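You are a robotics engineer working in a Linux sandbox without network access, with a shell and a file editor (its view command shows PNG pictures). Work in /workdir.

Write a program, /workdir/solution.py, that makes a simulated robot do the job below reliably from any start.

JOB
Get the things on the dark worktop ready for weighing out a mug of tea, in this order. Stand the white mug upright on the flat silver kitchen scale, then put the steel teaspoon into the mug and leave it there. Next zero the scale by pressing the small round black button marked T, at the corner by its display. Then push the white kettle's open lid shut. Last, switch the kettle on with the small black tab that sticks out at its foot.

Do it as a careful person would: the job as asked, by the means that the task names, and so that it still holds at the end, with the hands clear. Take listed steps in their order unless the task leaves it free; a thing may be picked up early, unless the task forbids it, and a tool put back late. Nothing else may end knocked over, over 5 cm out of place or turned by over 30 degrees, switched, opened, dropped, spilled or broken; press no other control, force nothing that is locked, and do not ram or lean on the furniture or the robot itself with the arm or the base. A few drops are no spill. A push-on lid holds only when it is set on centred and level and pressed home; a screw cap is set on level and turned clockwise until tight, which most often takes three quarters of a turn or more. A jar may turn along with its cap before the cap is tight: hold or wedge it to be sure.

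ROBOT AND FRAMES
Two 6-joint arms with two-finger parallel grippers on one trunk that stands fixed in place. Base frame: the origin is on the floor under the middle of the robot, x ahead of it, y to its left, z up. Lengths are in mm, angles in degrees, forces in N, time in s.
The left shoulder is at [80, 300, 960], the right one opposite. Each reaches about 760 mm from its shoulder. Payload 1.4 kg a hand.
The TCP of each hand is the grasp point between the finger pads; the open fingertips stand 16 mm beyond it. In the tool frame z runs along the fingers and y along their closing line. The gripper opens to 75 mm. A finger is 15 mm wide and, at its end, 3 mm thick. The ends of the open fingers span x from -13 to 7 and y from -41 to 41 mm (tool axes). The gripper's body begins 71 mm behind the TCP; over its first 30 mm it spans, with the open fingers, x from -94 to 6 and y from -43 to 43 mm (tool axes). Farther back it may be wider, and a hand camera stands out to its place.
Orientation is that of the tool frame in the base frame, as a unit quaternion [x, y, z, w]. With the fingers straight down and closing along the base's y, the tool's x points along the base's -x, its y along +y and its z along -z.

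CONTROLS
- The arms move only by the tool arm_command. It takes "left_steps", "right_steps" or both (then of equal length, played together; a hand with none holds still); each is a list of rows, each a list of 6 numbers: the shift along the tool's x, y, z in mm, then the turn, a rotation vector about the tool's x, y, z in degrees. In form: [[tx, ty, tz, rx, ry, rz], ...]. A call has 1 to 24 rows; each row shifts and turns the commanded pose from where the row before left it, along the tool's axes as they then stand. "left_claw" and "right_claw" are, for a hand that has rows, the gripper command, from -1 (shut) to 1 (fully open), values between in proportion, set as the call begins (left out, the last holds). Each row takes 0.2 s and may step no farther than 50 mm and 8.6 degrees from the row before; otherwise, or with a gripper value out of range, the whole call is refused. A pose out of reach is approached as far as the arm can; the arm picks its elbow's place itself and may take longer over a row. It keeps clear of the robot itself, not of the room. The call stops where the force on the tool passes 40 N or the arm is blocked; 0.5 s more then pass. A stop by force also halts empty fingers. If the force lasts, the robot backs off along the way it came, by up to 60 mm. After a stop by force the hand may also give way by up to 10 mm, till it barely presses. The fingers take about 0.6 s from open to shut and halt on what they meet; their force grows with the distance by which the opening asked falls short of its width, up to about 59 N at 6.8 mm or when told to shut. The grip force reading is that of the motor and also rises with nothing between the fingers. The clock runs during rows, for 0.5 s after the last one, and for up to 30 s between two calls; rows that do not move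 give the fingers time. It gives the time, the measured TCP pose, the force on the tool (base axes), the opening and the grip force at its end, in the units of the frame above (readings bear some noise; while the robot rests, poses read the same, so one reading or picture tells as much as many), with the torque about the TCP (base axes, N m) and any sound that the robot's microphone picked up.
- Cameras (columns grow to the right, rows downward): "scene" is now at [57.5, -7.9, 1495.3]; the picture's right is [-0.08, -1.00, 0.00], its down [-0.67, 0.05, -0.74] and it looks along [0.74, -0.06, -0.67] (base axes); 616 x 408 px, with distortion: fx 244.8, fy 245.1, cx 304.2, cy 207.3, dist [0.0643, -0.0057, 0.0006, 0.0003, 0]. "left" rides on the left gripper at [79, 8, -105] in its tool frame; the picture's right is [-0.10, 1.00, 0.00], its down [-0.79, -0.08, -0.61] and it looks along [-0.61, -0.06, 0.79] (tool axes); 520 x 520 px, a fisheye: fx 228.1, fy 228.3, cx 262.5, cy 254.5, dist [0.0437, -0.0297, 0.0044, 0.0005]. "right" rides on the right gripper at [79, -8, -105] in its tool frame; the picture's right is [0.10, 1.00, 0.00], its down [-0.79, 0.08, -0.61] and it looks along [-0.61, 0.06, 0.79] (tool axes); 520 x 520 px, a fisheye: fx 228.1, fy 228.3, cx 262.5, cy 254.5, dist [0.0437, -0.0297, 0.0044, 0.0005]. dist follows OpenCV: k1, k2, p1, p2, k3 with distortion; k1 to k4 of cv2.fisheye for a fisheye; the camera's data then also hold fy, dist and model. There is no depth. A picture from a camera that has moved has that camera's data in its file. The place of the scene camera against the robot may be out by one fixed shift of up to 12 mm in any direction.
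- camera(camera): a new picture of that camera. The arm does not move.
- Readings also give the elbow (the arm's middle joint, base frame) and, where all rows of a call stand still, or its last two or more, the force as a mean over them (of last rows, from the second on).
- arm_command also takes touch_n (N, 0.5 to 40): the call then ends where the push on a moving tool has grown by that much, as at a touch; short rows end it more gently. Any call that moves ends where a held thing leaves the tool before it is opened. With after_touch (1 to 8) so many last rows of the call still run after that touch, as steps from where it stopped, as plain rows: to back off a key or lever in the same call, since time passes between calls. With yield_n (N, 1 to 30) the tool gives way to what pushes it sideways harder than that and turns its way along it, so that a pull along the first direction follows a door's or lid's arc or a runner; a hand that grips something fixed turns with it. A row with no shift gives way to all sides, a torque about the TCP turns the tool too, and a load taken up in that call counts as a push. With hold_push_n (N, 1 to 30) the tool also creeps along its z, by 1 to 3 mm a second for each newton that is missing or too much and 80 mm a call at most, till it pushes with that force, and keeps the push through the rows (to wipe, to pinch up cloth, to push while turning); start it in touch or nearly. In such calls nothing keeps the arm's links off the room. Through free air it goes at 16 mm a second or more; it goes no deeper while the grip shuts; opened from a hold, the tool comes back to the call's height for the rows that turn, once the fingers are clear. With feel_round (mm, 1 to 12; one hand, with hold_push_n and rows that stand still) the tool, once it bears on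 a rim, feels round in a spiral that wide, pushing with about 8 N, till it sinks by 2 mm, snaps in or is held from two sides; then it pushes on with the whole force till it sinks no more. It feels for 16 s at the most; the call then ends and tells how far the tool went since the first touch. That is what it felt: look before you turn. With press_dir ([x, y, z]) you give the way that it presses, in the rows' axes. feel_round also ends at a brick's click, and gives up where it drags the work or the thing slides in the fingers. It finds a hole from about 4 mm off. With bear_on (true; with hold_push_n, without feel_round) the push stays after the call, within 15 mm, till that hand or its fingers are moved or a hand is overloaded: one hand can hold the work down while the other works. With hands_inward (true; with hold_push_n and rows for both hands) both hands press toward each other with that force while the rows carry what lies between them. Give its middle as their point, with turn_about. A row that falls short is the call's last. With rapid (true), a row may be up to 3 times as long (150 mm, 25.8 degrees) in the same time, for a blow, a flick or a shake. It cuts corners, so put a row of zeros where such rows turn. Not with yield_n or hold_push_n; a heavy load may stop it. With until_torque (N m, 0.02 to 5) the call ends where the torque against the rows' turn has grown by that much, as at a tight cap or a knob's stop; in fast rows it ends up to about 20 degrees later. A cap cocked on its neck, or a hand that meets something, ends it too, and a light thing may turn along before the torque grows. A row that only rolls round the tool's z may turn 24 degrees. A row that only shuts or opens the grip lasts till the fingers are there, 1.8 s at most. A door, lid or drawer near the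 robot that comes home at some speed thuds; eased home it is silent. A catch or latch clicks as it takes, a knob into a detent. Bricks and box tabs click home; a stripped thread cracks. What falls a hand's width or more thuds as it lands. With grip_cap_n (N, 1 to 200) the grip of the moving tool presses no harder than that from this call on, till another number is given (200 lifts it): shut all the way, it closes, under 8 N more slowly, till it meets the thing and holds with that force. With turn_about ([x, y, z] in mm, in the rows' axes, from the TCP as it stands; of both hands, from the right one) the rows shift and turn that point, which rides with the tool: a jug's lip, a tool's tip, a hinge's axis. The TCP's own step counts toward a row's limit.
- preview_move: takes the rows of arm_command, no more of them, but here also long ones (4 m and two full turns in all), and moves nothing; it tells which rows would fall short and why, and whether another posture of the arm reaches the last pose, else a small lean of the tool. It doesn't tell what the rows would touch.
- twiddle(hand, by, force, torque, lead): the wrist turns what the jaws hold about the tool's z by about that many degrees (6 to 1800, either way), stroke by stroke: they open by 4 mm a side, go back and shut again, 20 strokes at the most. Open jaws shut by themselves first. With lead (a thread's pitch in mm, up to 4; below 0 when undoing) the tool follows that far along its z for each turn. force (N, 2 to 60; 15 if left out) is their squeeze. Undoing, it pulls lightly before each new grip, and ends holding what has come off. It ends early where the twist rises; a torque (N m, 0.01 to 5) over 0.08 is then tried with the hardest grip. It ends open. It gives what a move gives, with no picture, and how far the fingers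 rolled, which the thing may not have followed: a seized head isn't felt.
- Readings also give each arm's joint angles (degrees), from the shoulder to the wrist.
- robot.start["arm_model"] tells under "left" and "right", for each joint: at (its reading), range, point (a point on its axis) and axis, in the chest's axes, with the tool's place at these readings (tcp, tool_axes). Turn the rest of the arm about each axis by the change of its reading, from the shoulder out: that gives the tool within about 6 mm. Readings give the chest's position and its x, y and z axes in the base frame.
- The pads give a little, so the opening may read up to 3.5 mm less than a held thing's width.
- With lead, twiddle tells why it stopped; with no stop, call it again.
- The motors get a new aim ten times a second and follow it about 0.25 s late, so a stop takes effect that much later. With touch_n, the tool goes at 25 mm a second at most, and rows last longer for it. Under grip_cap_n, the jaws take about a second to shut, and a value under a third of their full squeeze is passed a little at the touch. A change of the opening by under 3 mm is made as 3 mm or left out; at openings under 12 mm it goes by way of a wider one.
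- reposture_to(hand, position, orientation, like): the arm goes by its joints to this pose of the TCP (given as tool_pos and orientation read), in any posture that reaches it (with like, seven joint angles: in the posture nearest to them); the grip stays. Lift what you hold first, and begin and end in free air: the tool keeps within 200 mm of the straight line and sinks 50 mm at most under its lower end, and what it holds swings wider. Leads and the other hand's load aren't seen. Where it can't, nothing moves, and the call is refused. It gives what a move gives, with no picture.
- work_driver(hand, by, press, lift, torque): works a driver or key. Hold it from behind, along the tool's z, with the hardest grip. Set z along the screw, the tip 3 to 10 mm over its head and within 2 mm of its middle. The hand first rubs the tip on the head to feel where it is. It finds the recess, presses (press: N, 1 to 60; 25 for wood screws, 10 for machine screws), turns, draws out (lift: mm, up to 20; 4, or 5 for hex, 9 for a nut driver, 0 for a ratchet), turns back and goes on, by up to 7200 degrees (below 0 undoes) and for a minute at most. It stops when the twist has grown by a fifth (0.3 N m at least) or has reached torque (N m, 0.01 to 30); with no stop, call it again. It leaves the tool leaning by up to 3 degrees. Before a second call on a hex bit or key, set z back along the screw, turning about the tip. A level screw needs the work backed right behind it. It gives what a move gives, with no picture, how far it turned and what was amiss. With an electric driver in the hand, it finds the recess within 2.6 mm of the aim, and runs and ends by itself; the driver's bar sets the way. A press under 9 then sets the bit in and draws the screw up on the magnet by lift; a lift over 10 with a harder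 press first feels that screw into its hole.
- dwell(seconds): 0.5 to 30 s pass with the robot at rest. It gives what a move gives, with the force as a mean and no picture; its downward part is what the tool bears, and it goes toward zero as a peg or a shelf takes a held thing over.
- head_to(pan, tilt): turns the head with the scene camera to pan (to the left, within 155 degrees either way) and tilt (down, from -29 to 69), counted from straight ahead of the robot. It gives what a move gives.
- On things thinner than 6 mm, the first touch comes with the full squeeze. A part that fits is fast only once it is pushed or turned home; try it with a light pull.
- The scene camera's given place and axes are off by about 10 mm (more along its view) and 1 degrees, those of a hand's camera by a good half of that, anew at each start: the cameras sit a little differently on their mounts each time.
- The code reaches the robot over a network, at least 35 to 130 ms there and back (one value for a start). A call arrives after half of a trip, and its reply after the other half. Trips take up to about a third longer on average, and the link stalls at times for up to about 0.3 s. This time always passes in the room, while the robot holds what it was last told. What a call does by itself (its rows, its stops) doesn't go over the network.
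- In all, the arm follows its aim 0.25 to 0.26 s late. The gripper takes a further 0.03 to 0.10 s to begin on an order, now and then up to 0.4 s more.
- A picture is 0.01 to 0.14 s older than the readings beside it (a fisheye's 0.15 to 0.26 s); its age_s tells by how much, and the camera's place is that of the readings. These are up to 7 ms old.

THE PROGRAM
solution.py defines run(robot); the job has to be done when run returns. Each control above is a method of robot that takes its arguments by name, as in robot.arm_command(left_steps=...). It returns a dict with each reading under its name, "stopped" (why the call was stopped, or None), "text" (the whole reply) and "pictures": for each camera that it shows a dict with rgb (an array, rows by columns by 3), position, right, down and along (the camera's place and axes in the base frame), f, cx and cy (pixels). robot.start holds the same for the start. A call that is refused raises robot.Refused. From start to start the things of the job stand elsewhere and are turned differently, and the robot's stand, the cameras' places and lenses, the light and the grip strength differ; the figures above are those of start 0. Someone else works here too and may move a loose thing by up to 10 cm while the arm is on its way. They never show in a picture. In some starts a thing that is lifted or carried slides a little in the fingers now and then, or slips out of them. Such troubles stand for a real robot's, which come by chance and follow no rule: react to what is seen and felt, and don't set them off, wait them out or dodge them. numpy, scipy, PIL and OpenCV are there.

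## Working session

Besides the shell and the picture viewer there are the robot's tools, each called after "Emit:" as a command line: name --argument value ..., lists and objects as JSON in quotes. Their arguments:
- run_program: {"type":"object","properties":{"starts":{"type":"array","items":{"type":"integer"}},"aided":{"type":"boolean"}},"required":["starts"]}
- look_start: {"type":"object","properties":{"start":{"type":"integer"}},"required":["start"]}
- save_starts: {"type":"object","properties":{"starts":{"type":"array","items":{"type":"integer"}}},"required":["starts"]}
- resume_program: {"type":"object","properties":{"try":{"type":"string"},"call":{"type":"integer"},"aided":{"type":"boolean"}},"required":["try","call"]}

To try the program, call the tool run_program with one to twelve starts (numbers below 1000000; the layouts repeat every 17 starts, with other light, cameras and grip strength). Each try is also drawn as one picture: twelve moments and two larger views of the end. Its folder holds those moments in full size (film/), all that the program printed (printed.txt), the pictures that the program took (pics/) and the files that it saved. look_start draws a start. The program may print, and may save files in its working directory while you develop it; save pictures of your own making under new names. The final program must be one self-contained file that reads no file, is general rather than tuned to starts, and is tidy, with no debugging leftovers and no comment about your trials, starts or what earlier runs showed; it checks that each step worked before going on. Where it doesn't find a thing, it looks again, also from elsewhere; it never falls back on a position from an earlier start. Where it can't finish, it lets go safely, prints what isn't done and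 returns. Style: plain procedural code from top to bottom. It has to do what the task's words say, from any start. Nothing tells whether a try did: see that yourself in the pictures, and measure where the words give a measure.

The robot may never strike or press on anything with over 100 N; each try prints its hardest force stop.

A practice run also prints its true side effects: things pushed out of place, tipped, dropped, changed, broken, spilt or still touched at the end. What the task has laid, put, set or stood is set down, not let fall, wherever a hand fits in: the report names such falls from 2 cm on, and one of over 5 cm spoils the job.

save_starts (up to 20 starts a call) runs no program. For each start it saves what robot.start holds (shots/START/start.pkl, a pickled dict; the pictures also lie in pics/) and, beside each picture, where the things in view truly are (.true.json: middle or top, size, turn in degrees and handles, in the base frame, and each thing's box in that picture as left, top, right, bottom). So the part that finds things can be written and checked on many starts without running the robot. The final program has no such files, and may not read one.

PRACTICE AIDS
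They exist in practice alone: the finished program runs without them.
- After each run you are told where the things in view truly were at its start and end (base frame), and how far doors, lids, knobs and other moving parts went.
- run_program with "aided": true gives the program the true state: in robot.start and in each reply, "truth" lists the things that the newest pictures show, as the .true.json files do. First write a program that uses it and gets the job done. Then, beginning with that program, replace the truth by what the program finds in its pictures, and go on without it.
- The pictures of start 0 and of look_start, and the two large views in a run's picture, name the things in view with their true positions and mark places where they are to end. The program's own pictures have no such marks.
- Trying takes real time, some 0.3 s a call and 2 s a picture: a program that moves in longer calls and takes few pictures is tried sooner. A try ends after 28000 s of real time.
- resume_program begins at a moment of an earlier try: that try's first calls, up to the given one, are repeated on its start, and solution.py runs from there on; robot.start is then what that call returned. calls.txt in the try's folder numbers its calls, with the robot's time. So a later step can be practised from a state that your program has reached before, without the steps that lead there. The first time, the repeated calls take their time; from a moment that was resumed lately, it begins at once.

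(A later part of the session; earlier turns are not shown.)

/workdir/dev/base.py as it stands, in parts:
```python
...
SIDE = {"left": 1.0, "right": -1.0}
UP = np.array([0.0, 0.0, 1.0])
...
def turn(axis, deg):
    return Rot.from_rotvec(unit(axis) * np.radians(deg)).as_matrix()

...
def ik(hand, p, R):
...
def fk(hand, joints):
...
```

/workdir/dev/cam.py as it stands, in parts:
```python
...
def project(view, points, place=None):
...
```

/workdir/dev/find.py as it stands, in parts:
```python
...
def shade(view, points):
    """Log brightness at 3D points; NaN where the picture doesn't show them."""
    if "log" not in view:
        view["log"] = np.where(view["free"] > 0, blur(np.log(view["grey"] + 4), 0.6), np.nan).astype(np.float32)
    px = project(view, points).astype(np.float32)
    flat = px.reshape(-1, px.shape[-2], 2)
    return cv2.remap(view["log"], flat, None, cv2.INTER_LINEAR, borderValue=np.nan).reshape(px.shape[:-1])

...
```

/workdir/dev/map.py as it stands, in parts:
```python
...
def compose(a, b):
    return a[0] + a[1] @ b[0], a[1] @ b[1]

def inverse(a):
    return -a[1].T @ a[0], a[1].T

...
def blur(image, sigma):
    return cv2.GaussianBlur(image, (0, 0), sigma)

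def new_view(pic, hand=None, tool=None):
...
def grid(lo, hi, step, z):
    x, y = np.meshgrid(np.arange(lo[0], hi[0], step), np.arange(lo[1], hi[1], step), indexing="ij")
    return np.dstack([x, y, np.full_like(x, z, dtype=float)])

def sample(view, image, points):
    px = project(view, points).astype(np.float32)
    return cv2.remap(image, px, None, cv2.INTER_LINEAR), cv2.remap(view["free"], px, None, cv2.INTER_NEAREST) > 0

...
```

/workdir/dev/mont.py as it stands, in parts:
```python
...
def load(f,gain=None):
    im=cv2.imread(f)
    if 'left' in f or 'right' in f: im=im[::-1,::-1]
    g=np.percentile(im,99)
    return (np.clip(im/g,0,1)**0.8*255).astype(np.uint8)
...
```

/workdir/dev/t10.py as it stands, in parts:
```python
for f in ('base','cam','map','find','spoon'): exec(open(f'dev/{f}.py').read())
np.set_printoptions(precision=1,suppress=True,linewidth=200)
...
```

View /workdir/v/a.png

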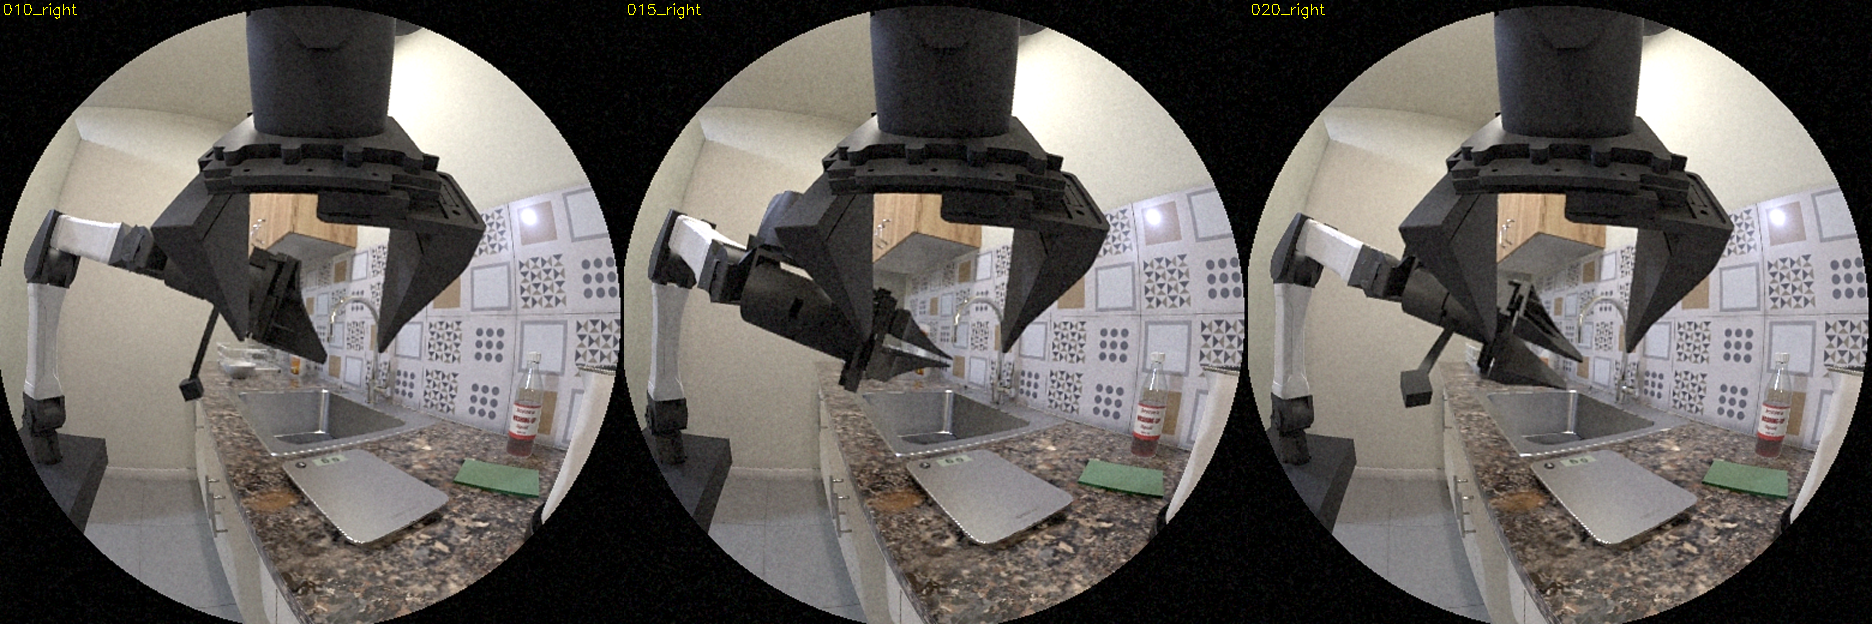

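```bash
cd /workdir; cat > dev/t11.py <<'E'
for f in ('base','cam','map','mount0'): exec(open(f'dev/{f}.py').read())
np.set_printoptions(precision=1,suppress=True,linewidth=200)
V,top,T,M=pickle.load(open('runs/004_start25/ba.pkl','rb'))
bias={'left':np.array([0.5,0.5,-0.4,1.4,-0.3,-2]),'right':np.array([0,-0.3,0.3,-0.3,0.1,1.9])}
S=pickle.load(open('runs/006_start25/series.pkl','rb'))
ims=[]
for s,ax in zip(S,(0,1,0)):
    tr={h:fk(h,ik(h,*s[h])[0]+bias[h]) for h in SIDE}
    v=new_view(s['pic'],'right',s['right']); v['place']=compose(tr['right'],M['right'])
    z,a=np.meshgrid(np.arange(-220,40,0.4),np.arange(-130,130,0.4))
    P=np.zeros(z.shape+(3,)); P[...,2]=z; P[...,ax]=a
    W=tr['left'][0]+P@tr['left'][1].T
    im=cv2.remap(v['rgb'],np.float32(project(v,W)),None,cv2.INTER_CUBIC)
    im=(np.clip(im/np.percentile(im,97),0,1)**.6*255).astype(np.uint8)[...,::-1].copy()
    for k in range(-220,40,20):
        x=int((k+220)/.4); cv2.line(im,(x,0),(x,649),(0,200,0) if k else (0,0,255),1); cv2.putText(im,str(k),(x+2,12),0,.4,(0,255,255))
    for k in range(-120,130,20):
        y=int((k+130)/.4); cv2.line(im,(0,y),(649,y),(0,200,0) if k else (0,0,255),1); cv2.putText(im,str(k),(2,y-2),0,.4,(0,255,255))
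    print(compose(inverse(tr['left']),v['place'])[0])
    ims.append(im)
cv2.imwrite('v/a.png',np.hstack(ims))
E
python3 dev/t11.py
```

```text
[   5.8 -310.8  -79.3]
[-285.5   -2.1  -72.6]
[ 238.4 -151.5  -76.9]
```

View /workdir/v/a.png

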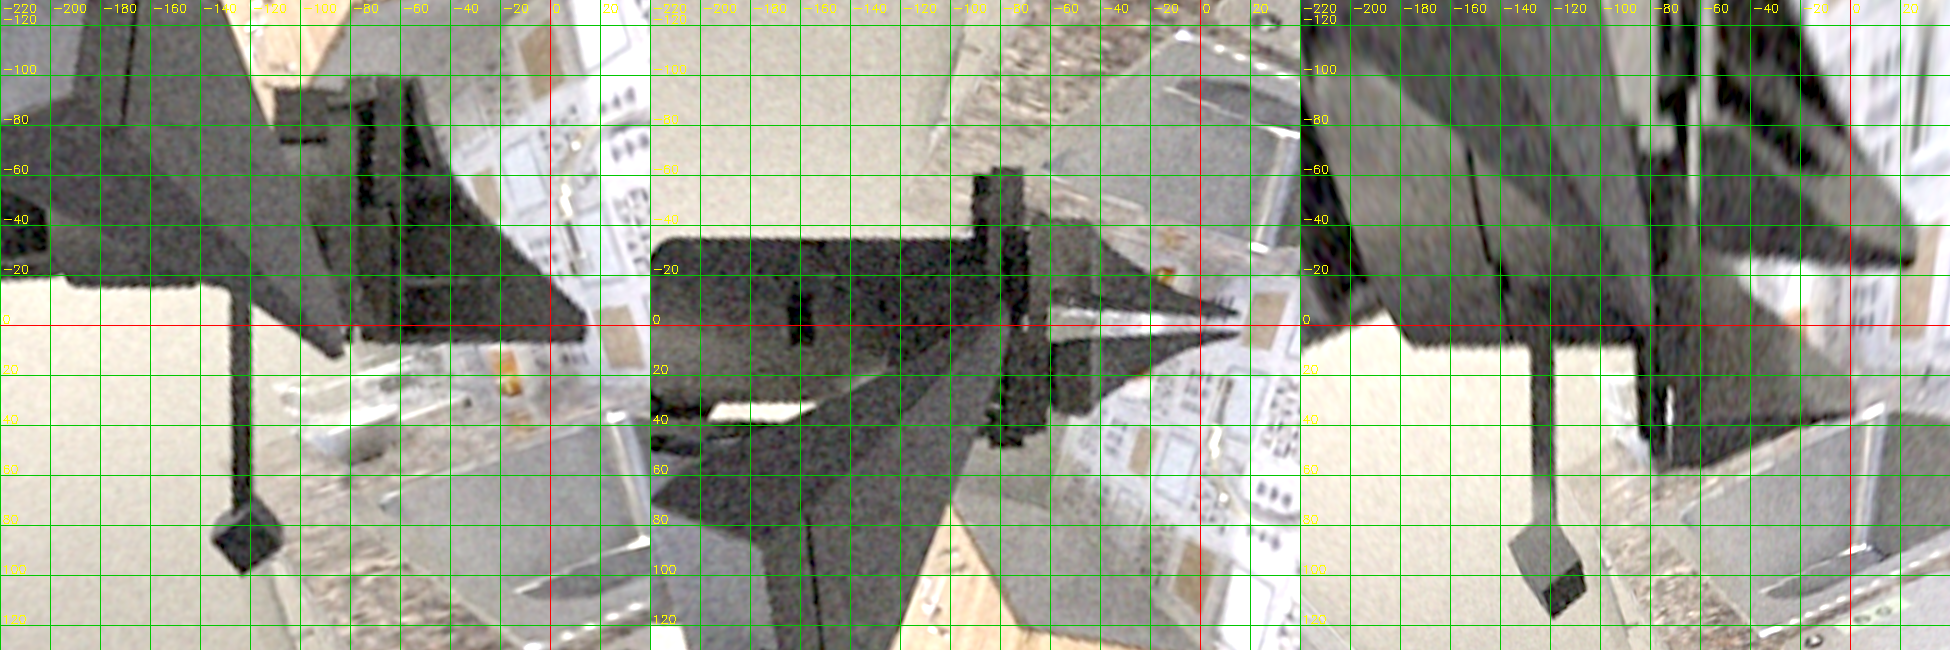

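```bash
cd /workdir; cat > dev/spoon2.py <<'E'
from scipy import fft

SPOON_ALONG = [-68, -55, -40, -20, 0, 15, 24, 30, 38, 47, 58, 66]
SPOON_HALF_WIDTH = [4, 4, 3.5, 3.5, 2.5, 2, 2.5, 9.5, 13.5, 15, 13, 6.5]
SPOON_HEIGHT = [3.5, 3, 4, 7.5, 10.5, 11, 8, 8, 6.5, 6, 7, 7.5]

def spoon_outline():
    s = np.r_[np.linspace(-67, 21, 32), np.linspace(25, 67, 16)]
    sides = [np.column_stack([s, e * np.interp(s, SPOON_ALONG, SPOON_HALF_WIDTH), np.interp(s, SPOON_ALONG, SPOON_HEIGHT)]) for e in (1, -1)]
    tangent = np.vstack([np.gradient(side, axis=0) for side in sides])
    return np.vstack(sides), tangent / np.linalg.norm(tangent, axis=1, keepdims=True)

def grain(image, valid):
    """Edge direction at each pixel as a doubled angle, less that of the neighbourhood."""
    g = cv2.Sobel(image, cv2.CV_32F, 1, 0) + 1j * cv2.Sobel(image, cv2.CV_32F, 0, 1)
    g = np.nan_to_num(g * g / (np.abs(g) ** 2 + 0.3))
    g = np.float32(np.dstack([g.real, g.imag]))
    return (blur(g, 0.5) - blur(g, 9)) * valid[..., None]

def sharpness(view, points):
    """Weight of a view for spots on the worktop: 1 where its pixels are fine enough."""
    to = points - view["place"][0]
    far = np.linalg.norm(to, axis=-1)
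    return np.minimum(1.5 * view["f"] / far * np.sqrt(np.abs(to[..., 2]) / far), 1.3) ** 4

def spoon_score(views, centres, yaws):
    points, tangent = spoon_outline()
    R = Rot.from_rotvec(np.outer(np.radians(yaws), UP)).as_matrix()
    points, tangent = centres[:, None] + points @ R.transpose(0, 2, 1), tangent @ R.transpose(0, 2, 1)
    total, weight = 0, 0.3
    for view in views:
        if "grain" not in view:
            view["grain"] = np.dstack([grain(blur(np.log(view["grey"] + 4), 0.7), view["free"]), view["free"].astype(np.float32)])
        at = project(view, points)
        d = (project(view, points + tangent) - at) @ [1, 1j]
        d = -d * d / np.abs(d) ** 2
        g = cv2.remap(view["grain"], np.float32(at), None, cv2.INTER_LINEAR)
        w = sharpness(view, centres)[:, None] * g[..., 2]
        total, weight = total + w * (g[..., 0] * d.real + g[..., 1] * d.imag), weight + w
    parts = (total / weight).reshape(len(centres), 6, -1).mean(2)
    return (parts.mean(1) + np.sort(parts, 1)[:, :3].mean(1)) / 2

def spoon_candidates(views, top, lo, hi, allowed, count=25):
    step = 1.5
    pts = grid(lo, hi, step, top + 7)
    total, weight = 0, 0.3
    for view in views:
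        image = shade(view, pts)
        w = np.float32(sharpness(view, pts) * np.isfinite(image))
        total, weight = total + grain(image, w), weight + w
    field = fft.fft2((total @ np.complex64([1, 1j])) / weight)
    points, tangent = spoon_outline()
    best, best_yaw = np.full(pts.shape[:2], -1.0), np.zeros(pts.shape[:2])
    for yaw in np.arange(0, 360, 3.0):
        R = turn(UP, yaw)
        cell, d = np.int32(np.round(points @ R.T / step)), tangent @ R.T @ [1j, 1, 0]
        stamp = np.zeros(pts.shape[:2], np.complex64)
        np.add.at(stamp, (cell[:, 0], cell[:, 1]), -d * d / len(d))
        score = fft.ifft2(field * fft.fft2(stamp).conj()).real
        best_yaw[score > best] = yaw
        best = np.maximum(best, score)
    peaks = np.flatnonzero((best == cv2.dilate(best, np.ones((5, 5)))) & allowed(pts))
    peaks = peaks[np.argsort(-best.ravel()[peaks])[:count]]
    return pts.reshape(-1, 3)[peaks] - 7 * UP, best_yaw.ravel()[peaks], best.ravel()[peaks], total/weight[...,None]

def refine_spoon(views, centre, yaw):
    for along, across, swing in ((2.0, 1.0, 1.0), (0.8, 0.4, 0.4)):
        q = np.mgrid[-3:4, -2:3, -2:3].reshape(3, -1).T * [along, across, swing]
        centres, yaws = centre + (q * [1, 1, 0]) @ turn(UP, yaw).T, yaw + q[:, 2]
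        score = spoon_score(views, centres, yaws)
        centre, yaw = centres[score.argmax()], yaws[score.argmax()]
    return score.max(), centre, yaw
E
cat > dev/t12.py <<'E'
for f in ('base','cam','map','find','spoon2'): exec(open(f'dev/{f}.py').read())
import time,warnings; warnings.simplefilter('ignore')
np.set_printoptions(precision=2,suppress=True,linewidth=200)
for run in ('004_start18','004_start21','004_start25','004_start29','004_start33'):
    V,top,T,M=pickle.load(open(f'runs/{run}/ba.pkl','rb')); c=np.array(T['teaspoon']['centre']); c[2]=top
    print(run,c,T['teaspoon']['yaw'])
    for name,K,lo,hi in [('survey',[v for v in V if v['tag']=='survey' and v['hand']],(330,-600),(850,300))]+[(v['tag'],[v],c-190,c+190) for v in V if v['tag'] in('spoon','spoonlow','back')]:
        t0=time.time()
        C,Y,B,F=spoon_candidates(K,top,lo,hi,lambda p:p[...,0]>0)
        t1=time.time()
        out=[refine_spoon(K,a,b) for a,b in zip(C,Y)]
        k=int(np.argmax([o[0] for o in out])); s,p,y=out[k]
        other=max(o[0] for o in out if np.linalg.norm(o[1]-p)>25 or abs((o[2]-y+180)%360-180)>15)
        print('  ',name,'rank',k,'coarse %.2f %.2f'%(B[k],B[-1]),'fine %.2f other %.2f'%(s,other),p-c,'%.0f'%((y-T['teaspoon']['yaw']+180)%360-180),'%.1f %.1f s'%(t1-t0,time.time()-t1))
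E
python3 dev/t12.py
```

```text
004_start18 [ 562.   -214.    907.01] -52.0
   survey rank 0 coarse 0.39 0.23 fine 0.43 other 0.20 [-0.17  9.67  0.  ] 4 1.6 0.8 s
   spoon rank 0 coarse 0.39 0.19 fine 0.45 other 0.21 [-2.16 11.56  0.  ] 4 0.5 0.2 s
   spoon rank 1 coarse 0.45 0.18 fine 0.49 other 0.18 [-1.22 10.37  0.  ] 3 0.5 0.2 s
   spoon rank 0 coarse 0.47 0.19 fine 0.43 other 0.22 [-1.54 10.09  0.  ] 4 0.4 0.1 s
   spoonlow rank 1 coarse 0.41 0.25 fine 0.48 other 0.16 [-1.04 10.47  0.  ] 4 0.3 0.1 s
   spoon rank 1 coarse 0.45 0.18 fine 0.48 other 0.21 [-1.24 10.36  0.  ] 3 0.4 0.2 s
   back rank 3 coarse 0.24 0.20 fine 0.27 other 0.14 [-1.14 10.5   0.  ] 6 0.4 0.2 s
004_start21 [640.   -45.   911.58] 90.0
   survey rank 5 coarse 0.26 0.22 fine 0.21 other 0.17 [-77.74 223.37   0.  ] 174 1.2 0.7 s
   spoon rank 0 coarse 0.35 0.21 fine 0.27 other 0.19 [ 5.5  -0.81  0.  ] -6 0.4 0.2 s
   spoon rank 0 coarse 0.35 0.21 fine 0.24 other 0.21 [4.81 0.15 0.  ] -6 0.4 0.2 s
   spoon rank 11 coarse 0.22 0.21 fine 0.18 other 0.17 [87.82 21.3   0.  ] 99 0.4 0.2 s
   back rank 8 coarse 0.15 0.13 fine 0.12 other 0.09 [-125.96 -112.77    0.  ] 137 0.4 0.2 s
004_start25 [ 490.   -211.    908.79] -48.0
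   survey rank 0 coarse 0.44 0.25 fine 0.49 other 0.26 [2.56 0.42 0.  ] 2 1.5 0.8 s
   spoon rank 0 coarse 0.49 0.26 fine 0.53 other 0.23 [1.73 1.35 0.  ] 2 0.4 0.2 s
   spoon rank 0 coarse 0.51 0.24 fine 0.54 other 0.24 [2.2  0.86 0.  ] 2 0.3 0.1 s
   spoon rank 0 coarse 0.47 0.25 fine 0.49 other 0.26 [2.22 0.91 0.  ] 2 0.3 0.2 s
   spoonlow rank 0 coarse 0.46 0.24 fine 0.48 other 0.23 [2.42 0.92 0.  ] 2 0.4 0.2 s
   spoon rank 0 coarse 0.50 0.23 fine 0.54 other 0.23 [2.29 0.78 0.  ] 2 0.4 0.2 s
   back rank 0 coarse 0.33 0.22 fine 0.44 other 0.20 [2.65 0.77 0.  ] 3 0.5 0.2 s
004_start29 [507.    35.   907.65] -79.0
   survey rank 1 coarse 0.39 0.24 fine 0.41 other 0.22 [ 8.6  -5.95  0.  ] 2 1.3 0.7 s
   spoon rank 0 coarse 0.34 0.19 fine 0.29 other 0.18 [ 7.5 -1.9  0. ] 2 0.3 0.1 s
   spoon rank 1 coarse 0.38 0.20 fine 0.23 other 0.16 [ 8.61 -6.15  0.  ] 4 0.3 0.1 s
   spoon rank 1 coarse 0.40 0.20 fine 0.33 other 0.18 [ 7.6  -3.12  0.  ] 4 0.4 0.1 s
   spoonlow rank 2 coarse 0.34 0.23 fine 0.42 other 0.21 [ 28.95 -54.6    0.  ] 5 0.3 0.2 s
   spoon rank 0 coarse 0.42 0.21 fine 0.20 other 0.19 [ 31.68 -57.92   0.  ] 15 0.4 0.2 s
   back rank 18 coarse 0.09 0.08 fine 0.10 other 0.09 [ -69.44 -197.      0.  ] 164 0.5 0.2 s
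004_start33 [558.   -89.   913.09] 173.0
   survey rank 12 coarse 0.26 0.25 fine 0.22 other 0.22 [-31.52 367.62   0.  ] -80 1.4 0.6 s
   spoon rank 0 coarse 0.34 0.21 fine 0.38 other 0.24 [  3.45 -18.6    0.  ] -4 0.5 0.2 s
   spoon rank 0 coarse 0.32 0.22 fine 0.37 other 0.17 [  4.09 -18.83   0.  ] -4 0.4 0.1 s
   spoon rank 0 coarse 0.35 0.22 fine 0.37 other 0.18 [  3.04 -19.03   0.  ] -3 0.4 0.2 s
   spoonlow rank 1 coarse 0.32 0.22 fine 0.30 other 0.27 [ -1.83 -16.73   0.  ] -6 0.4 0.1 s
   spoon rank 1 coarse 0.33 0.21 fine 0.39 other 0.16 [  3.58 -18.61   0.  ] -4 0.3 0.1 s
   back rank 12 coarse 0.19 0.17 fine 0.16 other 0.16 [-147.   -136.65    0.  ] -90 0.4 0.2 s
```

```bash
cd /workdir; cat > dev/t13.py <<'E'
for f in ('base','cam','map','find','spoon2'): exec(open(f'dev/{f}.py').read())
rows=[]
for run,off in (('004_start21',[5,0]),('004_start33',[3,-19]),('004_start29',[15,-25])):
    V,top,T,M=pickle.load(open(f'runs/{run}/ba.pkl','rb')); c=np.array(T['teaspoon']['centre']); c[2]=top; c[:2]+=off
    K=sorted([v for v in V if v['tag']=='survey' and v['hand']],key=lambda v:np.linalg.norm(v['place'][0]-c))[:3]+[v for v in V if v['tag']=='spoon'][:3]
    pts=grid(c-100,c+100,0.66,top+7)[:300,:300]
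    ims=[]
    for v in K:
        im,ok=sample(v,v['rgb'],pts); im=(np.clip(im/np.percentile(v['rgb'],97),0,1)**.7*255).astype(np.uint8)[::-1,::-1,::-1].copy()
        cv2.putText(im,v['tag']+str(np.int32(v['place'][0]-c)),(2,12),0,.45,(0,255,255)); ims.append(im)
    rows.append(np.hstack(ims))
cv2.imwrite('v/a.png',np.vstack(rows))
E
python3 dev/t13.py
```

```text
(no output)
```

View /workdir/v/a.png

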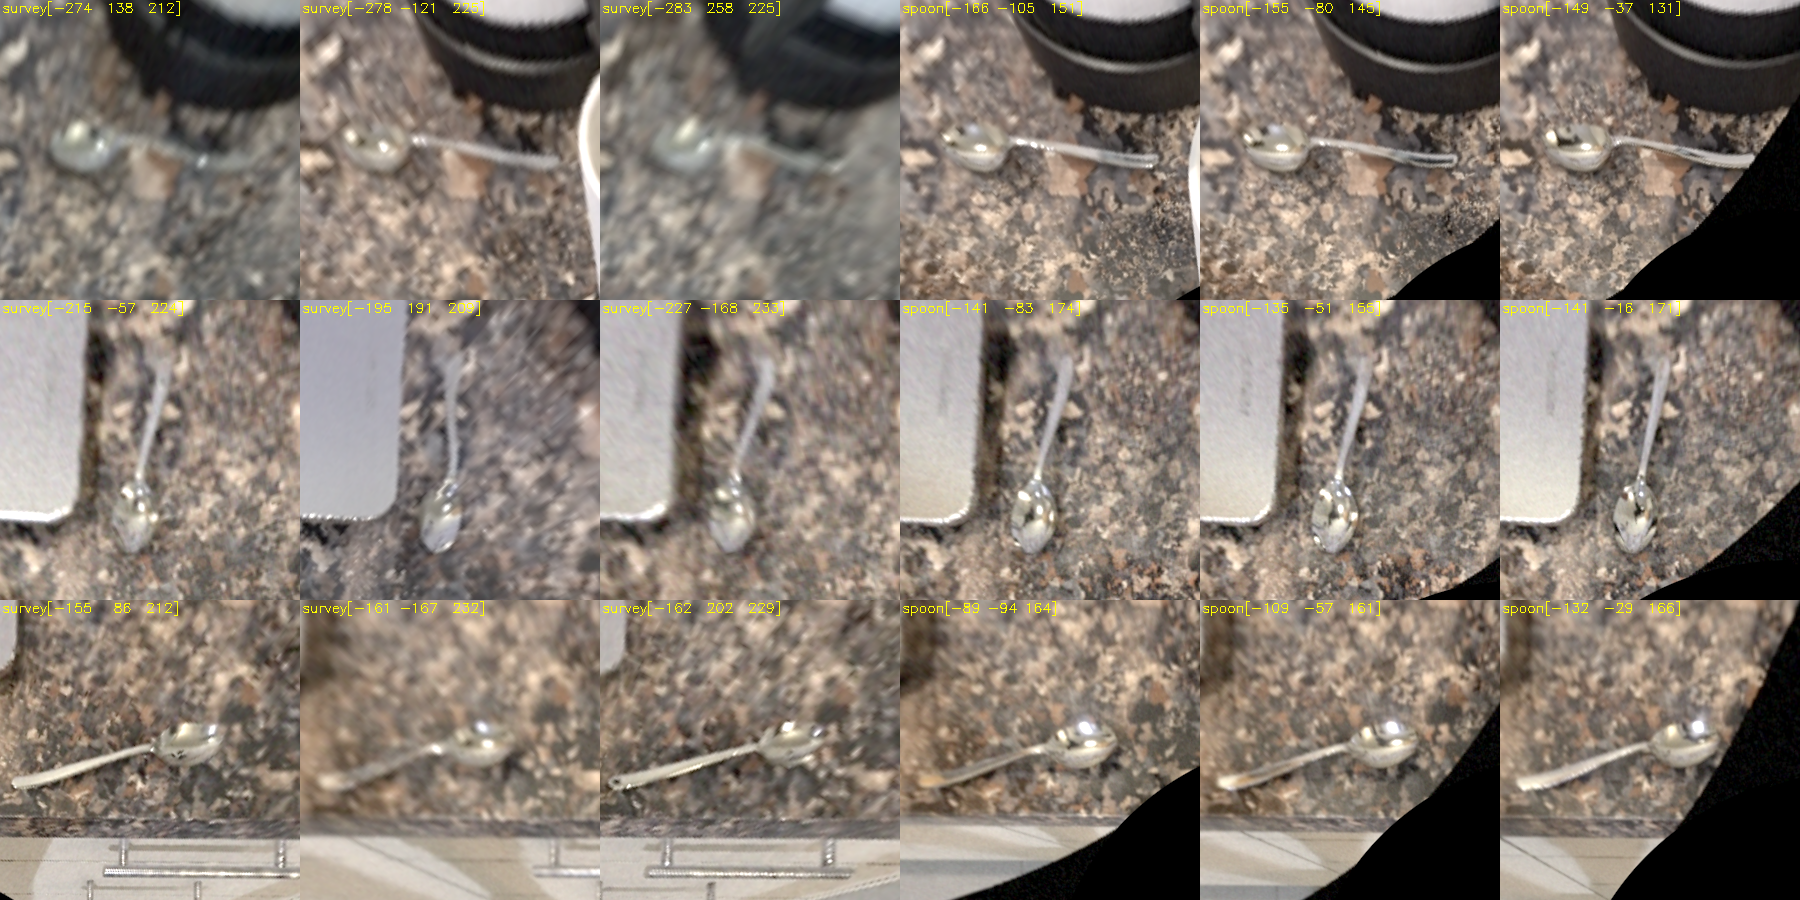

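```bash
cd /workdir; df -h . | tail -1; python3 - <<'E'
import pickle
d=pickle.load(open('shots/0/start.pkl','rb'))
m=d['arm_model']['left']
for j in (m['joints'] if 'joints' in m else m.values()): print({k:v for k,v in j.items() if k in('at','range')} if isinstance(j,dict) else j)
print([k for k in d]); print({k:v for k,v in d['pictures']['left'].items() if k!='rgb'})
E
head -c 1500 runs/004_start29/calls.txt; python3 -c "import numpy,scipy,cv2,sys;print(numpy.__version__,scipy.__version__,cv2.__version__,sys.version)"
```

```text
/dev/vda        252G  2.2G   79G   3% /
[0.01, 26.26, 0.0, 92.26, 61.51, 90.43, -0.23]
[[-148.0, 173.0], [-88.0, 118.0], [0.0, 0.0], [2.0, 175.0], [-88.0, 88.0], [2.0, 178.0], [-118.0, 118.0]]
[[60.0, 300.0, -40.9], [80.0, 300.0, 0.0], [80.0, 300.0, 0.0], [196.8, 299.9, 236.8], [440.7, 299.9, 172.5], [480.2, 299.9, 98.5], [440.7, 300.2, 63.2]]
[[0.0, 0.0, -1.0], [0.0002, 1.0, 0.0], [0.0, 0.0, 0.0], [0.0002, 1.0, 0.0], [0.0002, 1.0, 0.0], [1.0, -0.0002, -0.0005], [0.0005, -0.0076, 1.0]]
[False, False, False, False, False, False, False]
[396.6, 301.4, -67.8]
[[-1.0, 0.0042, 0.0005], [0.0042, 1.0, 0.0076], [-0.0005, 0.0076, -1.0]]
['stopped', 'text', 't', 'left_tool_pos', 'left_orientation', 'left_contact_force', 'left_moment', 'left_width', 'left_grasp_force', 'left_joint angles', 'left_elbow', 'right_tool_pos', 'right_orientation', 'right_contact_force', 'right_moment', 'right_width', 'right_grasp_force', 'right_joint angles', 'right_elbow', 'chest position', 'chest axes', 'head pan, tilt', 'pictures', 'arm_model']
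{'position': array([317.5, 308.9, 997. ]), 'right': array([0.1009, 0.9949, 0.0079]), 'down': array([ 0.7875, -0.0848,  0.6105]), 'along': array([ 0.6081, -0.0554, -0.792 ]), 'f': 228.1, 'cx': 262.5, 'cy': 254.5, 'fy': 228.3, 'dist': array([ 0.0437, -0.0297,  0.0044,  0.0005]), 'model': 'fisheye', 'age_s': 0.249}
1 1.8 s arm_command
2 4.3 s arm_command
3 6.1 s arm_command
4 8.7 s arm_command
5 9.8 s head_to
6 9.9 s camera
7 12.5 s arm_command
8 12.5 s camera
9 14.7 s arm_command
10 14.8 s camera
11 16.9 s arm_command
12 17.0 s camera
13 19.8 s arm_command
14 19.9 s camera
15 21.4 s arm_command
16 21.5 s camera
17 24.5 s arm_command
18 24.6 s camera
19 26.4 s arm_command
20 27.8 s arm_command
21 27.9 s camera
22 29.5 s arm_command
23 29.5 s camera
24 32.7 s arm_command
25 34.9 s arm_command
26 35.0 s camera
27 37.1 s arm_command
28 37.2 s camera
29 39.4 s arm_command
30 39.5 s camera
31 41.5 s arm_command
32 41.5 s camera
33 42.9 s arm_command
34 43.0 s camera
35 44.4 s arm_command
36 44.5 s camera
37 46.2 s arm_command
38 46.3 s camera
39 47.9 s arm_command
40 48.0 s camera
41 50.8 s arm_command
42 50.8 s camera
43 52.4 s arm_command
44 52.5 s camera
45 54.5 s arm_command
46 54.5 s camera
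47 57.3 s arm_command
48 57.4 s camera
49 60.0 s arm_command
2.3.5 1.16.1 4.12.0 3.13.15 (main, Aug  5 2026, 12:25:43) [GCC 15.3.0]
```

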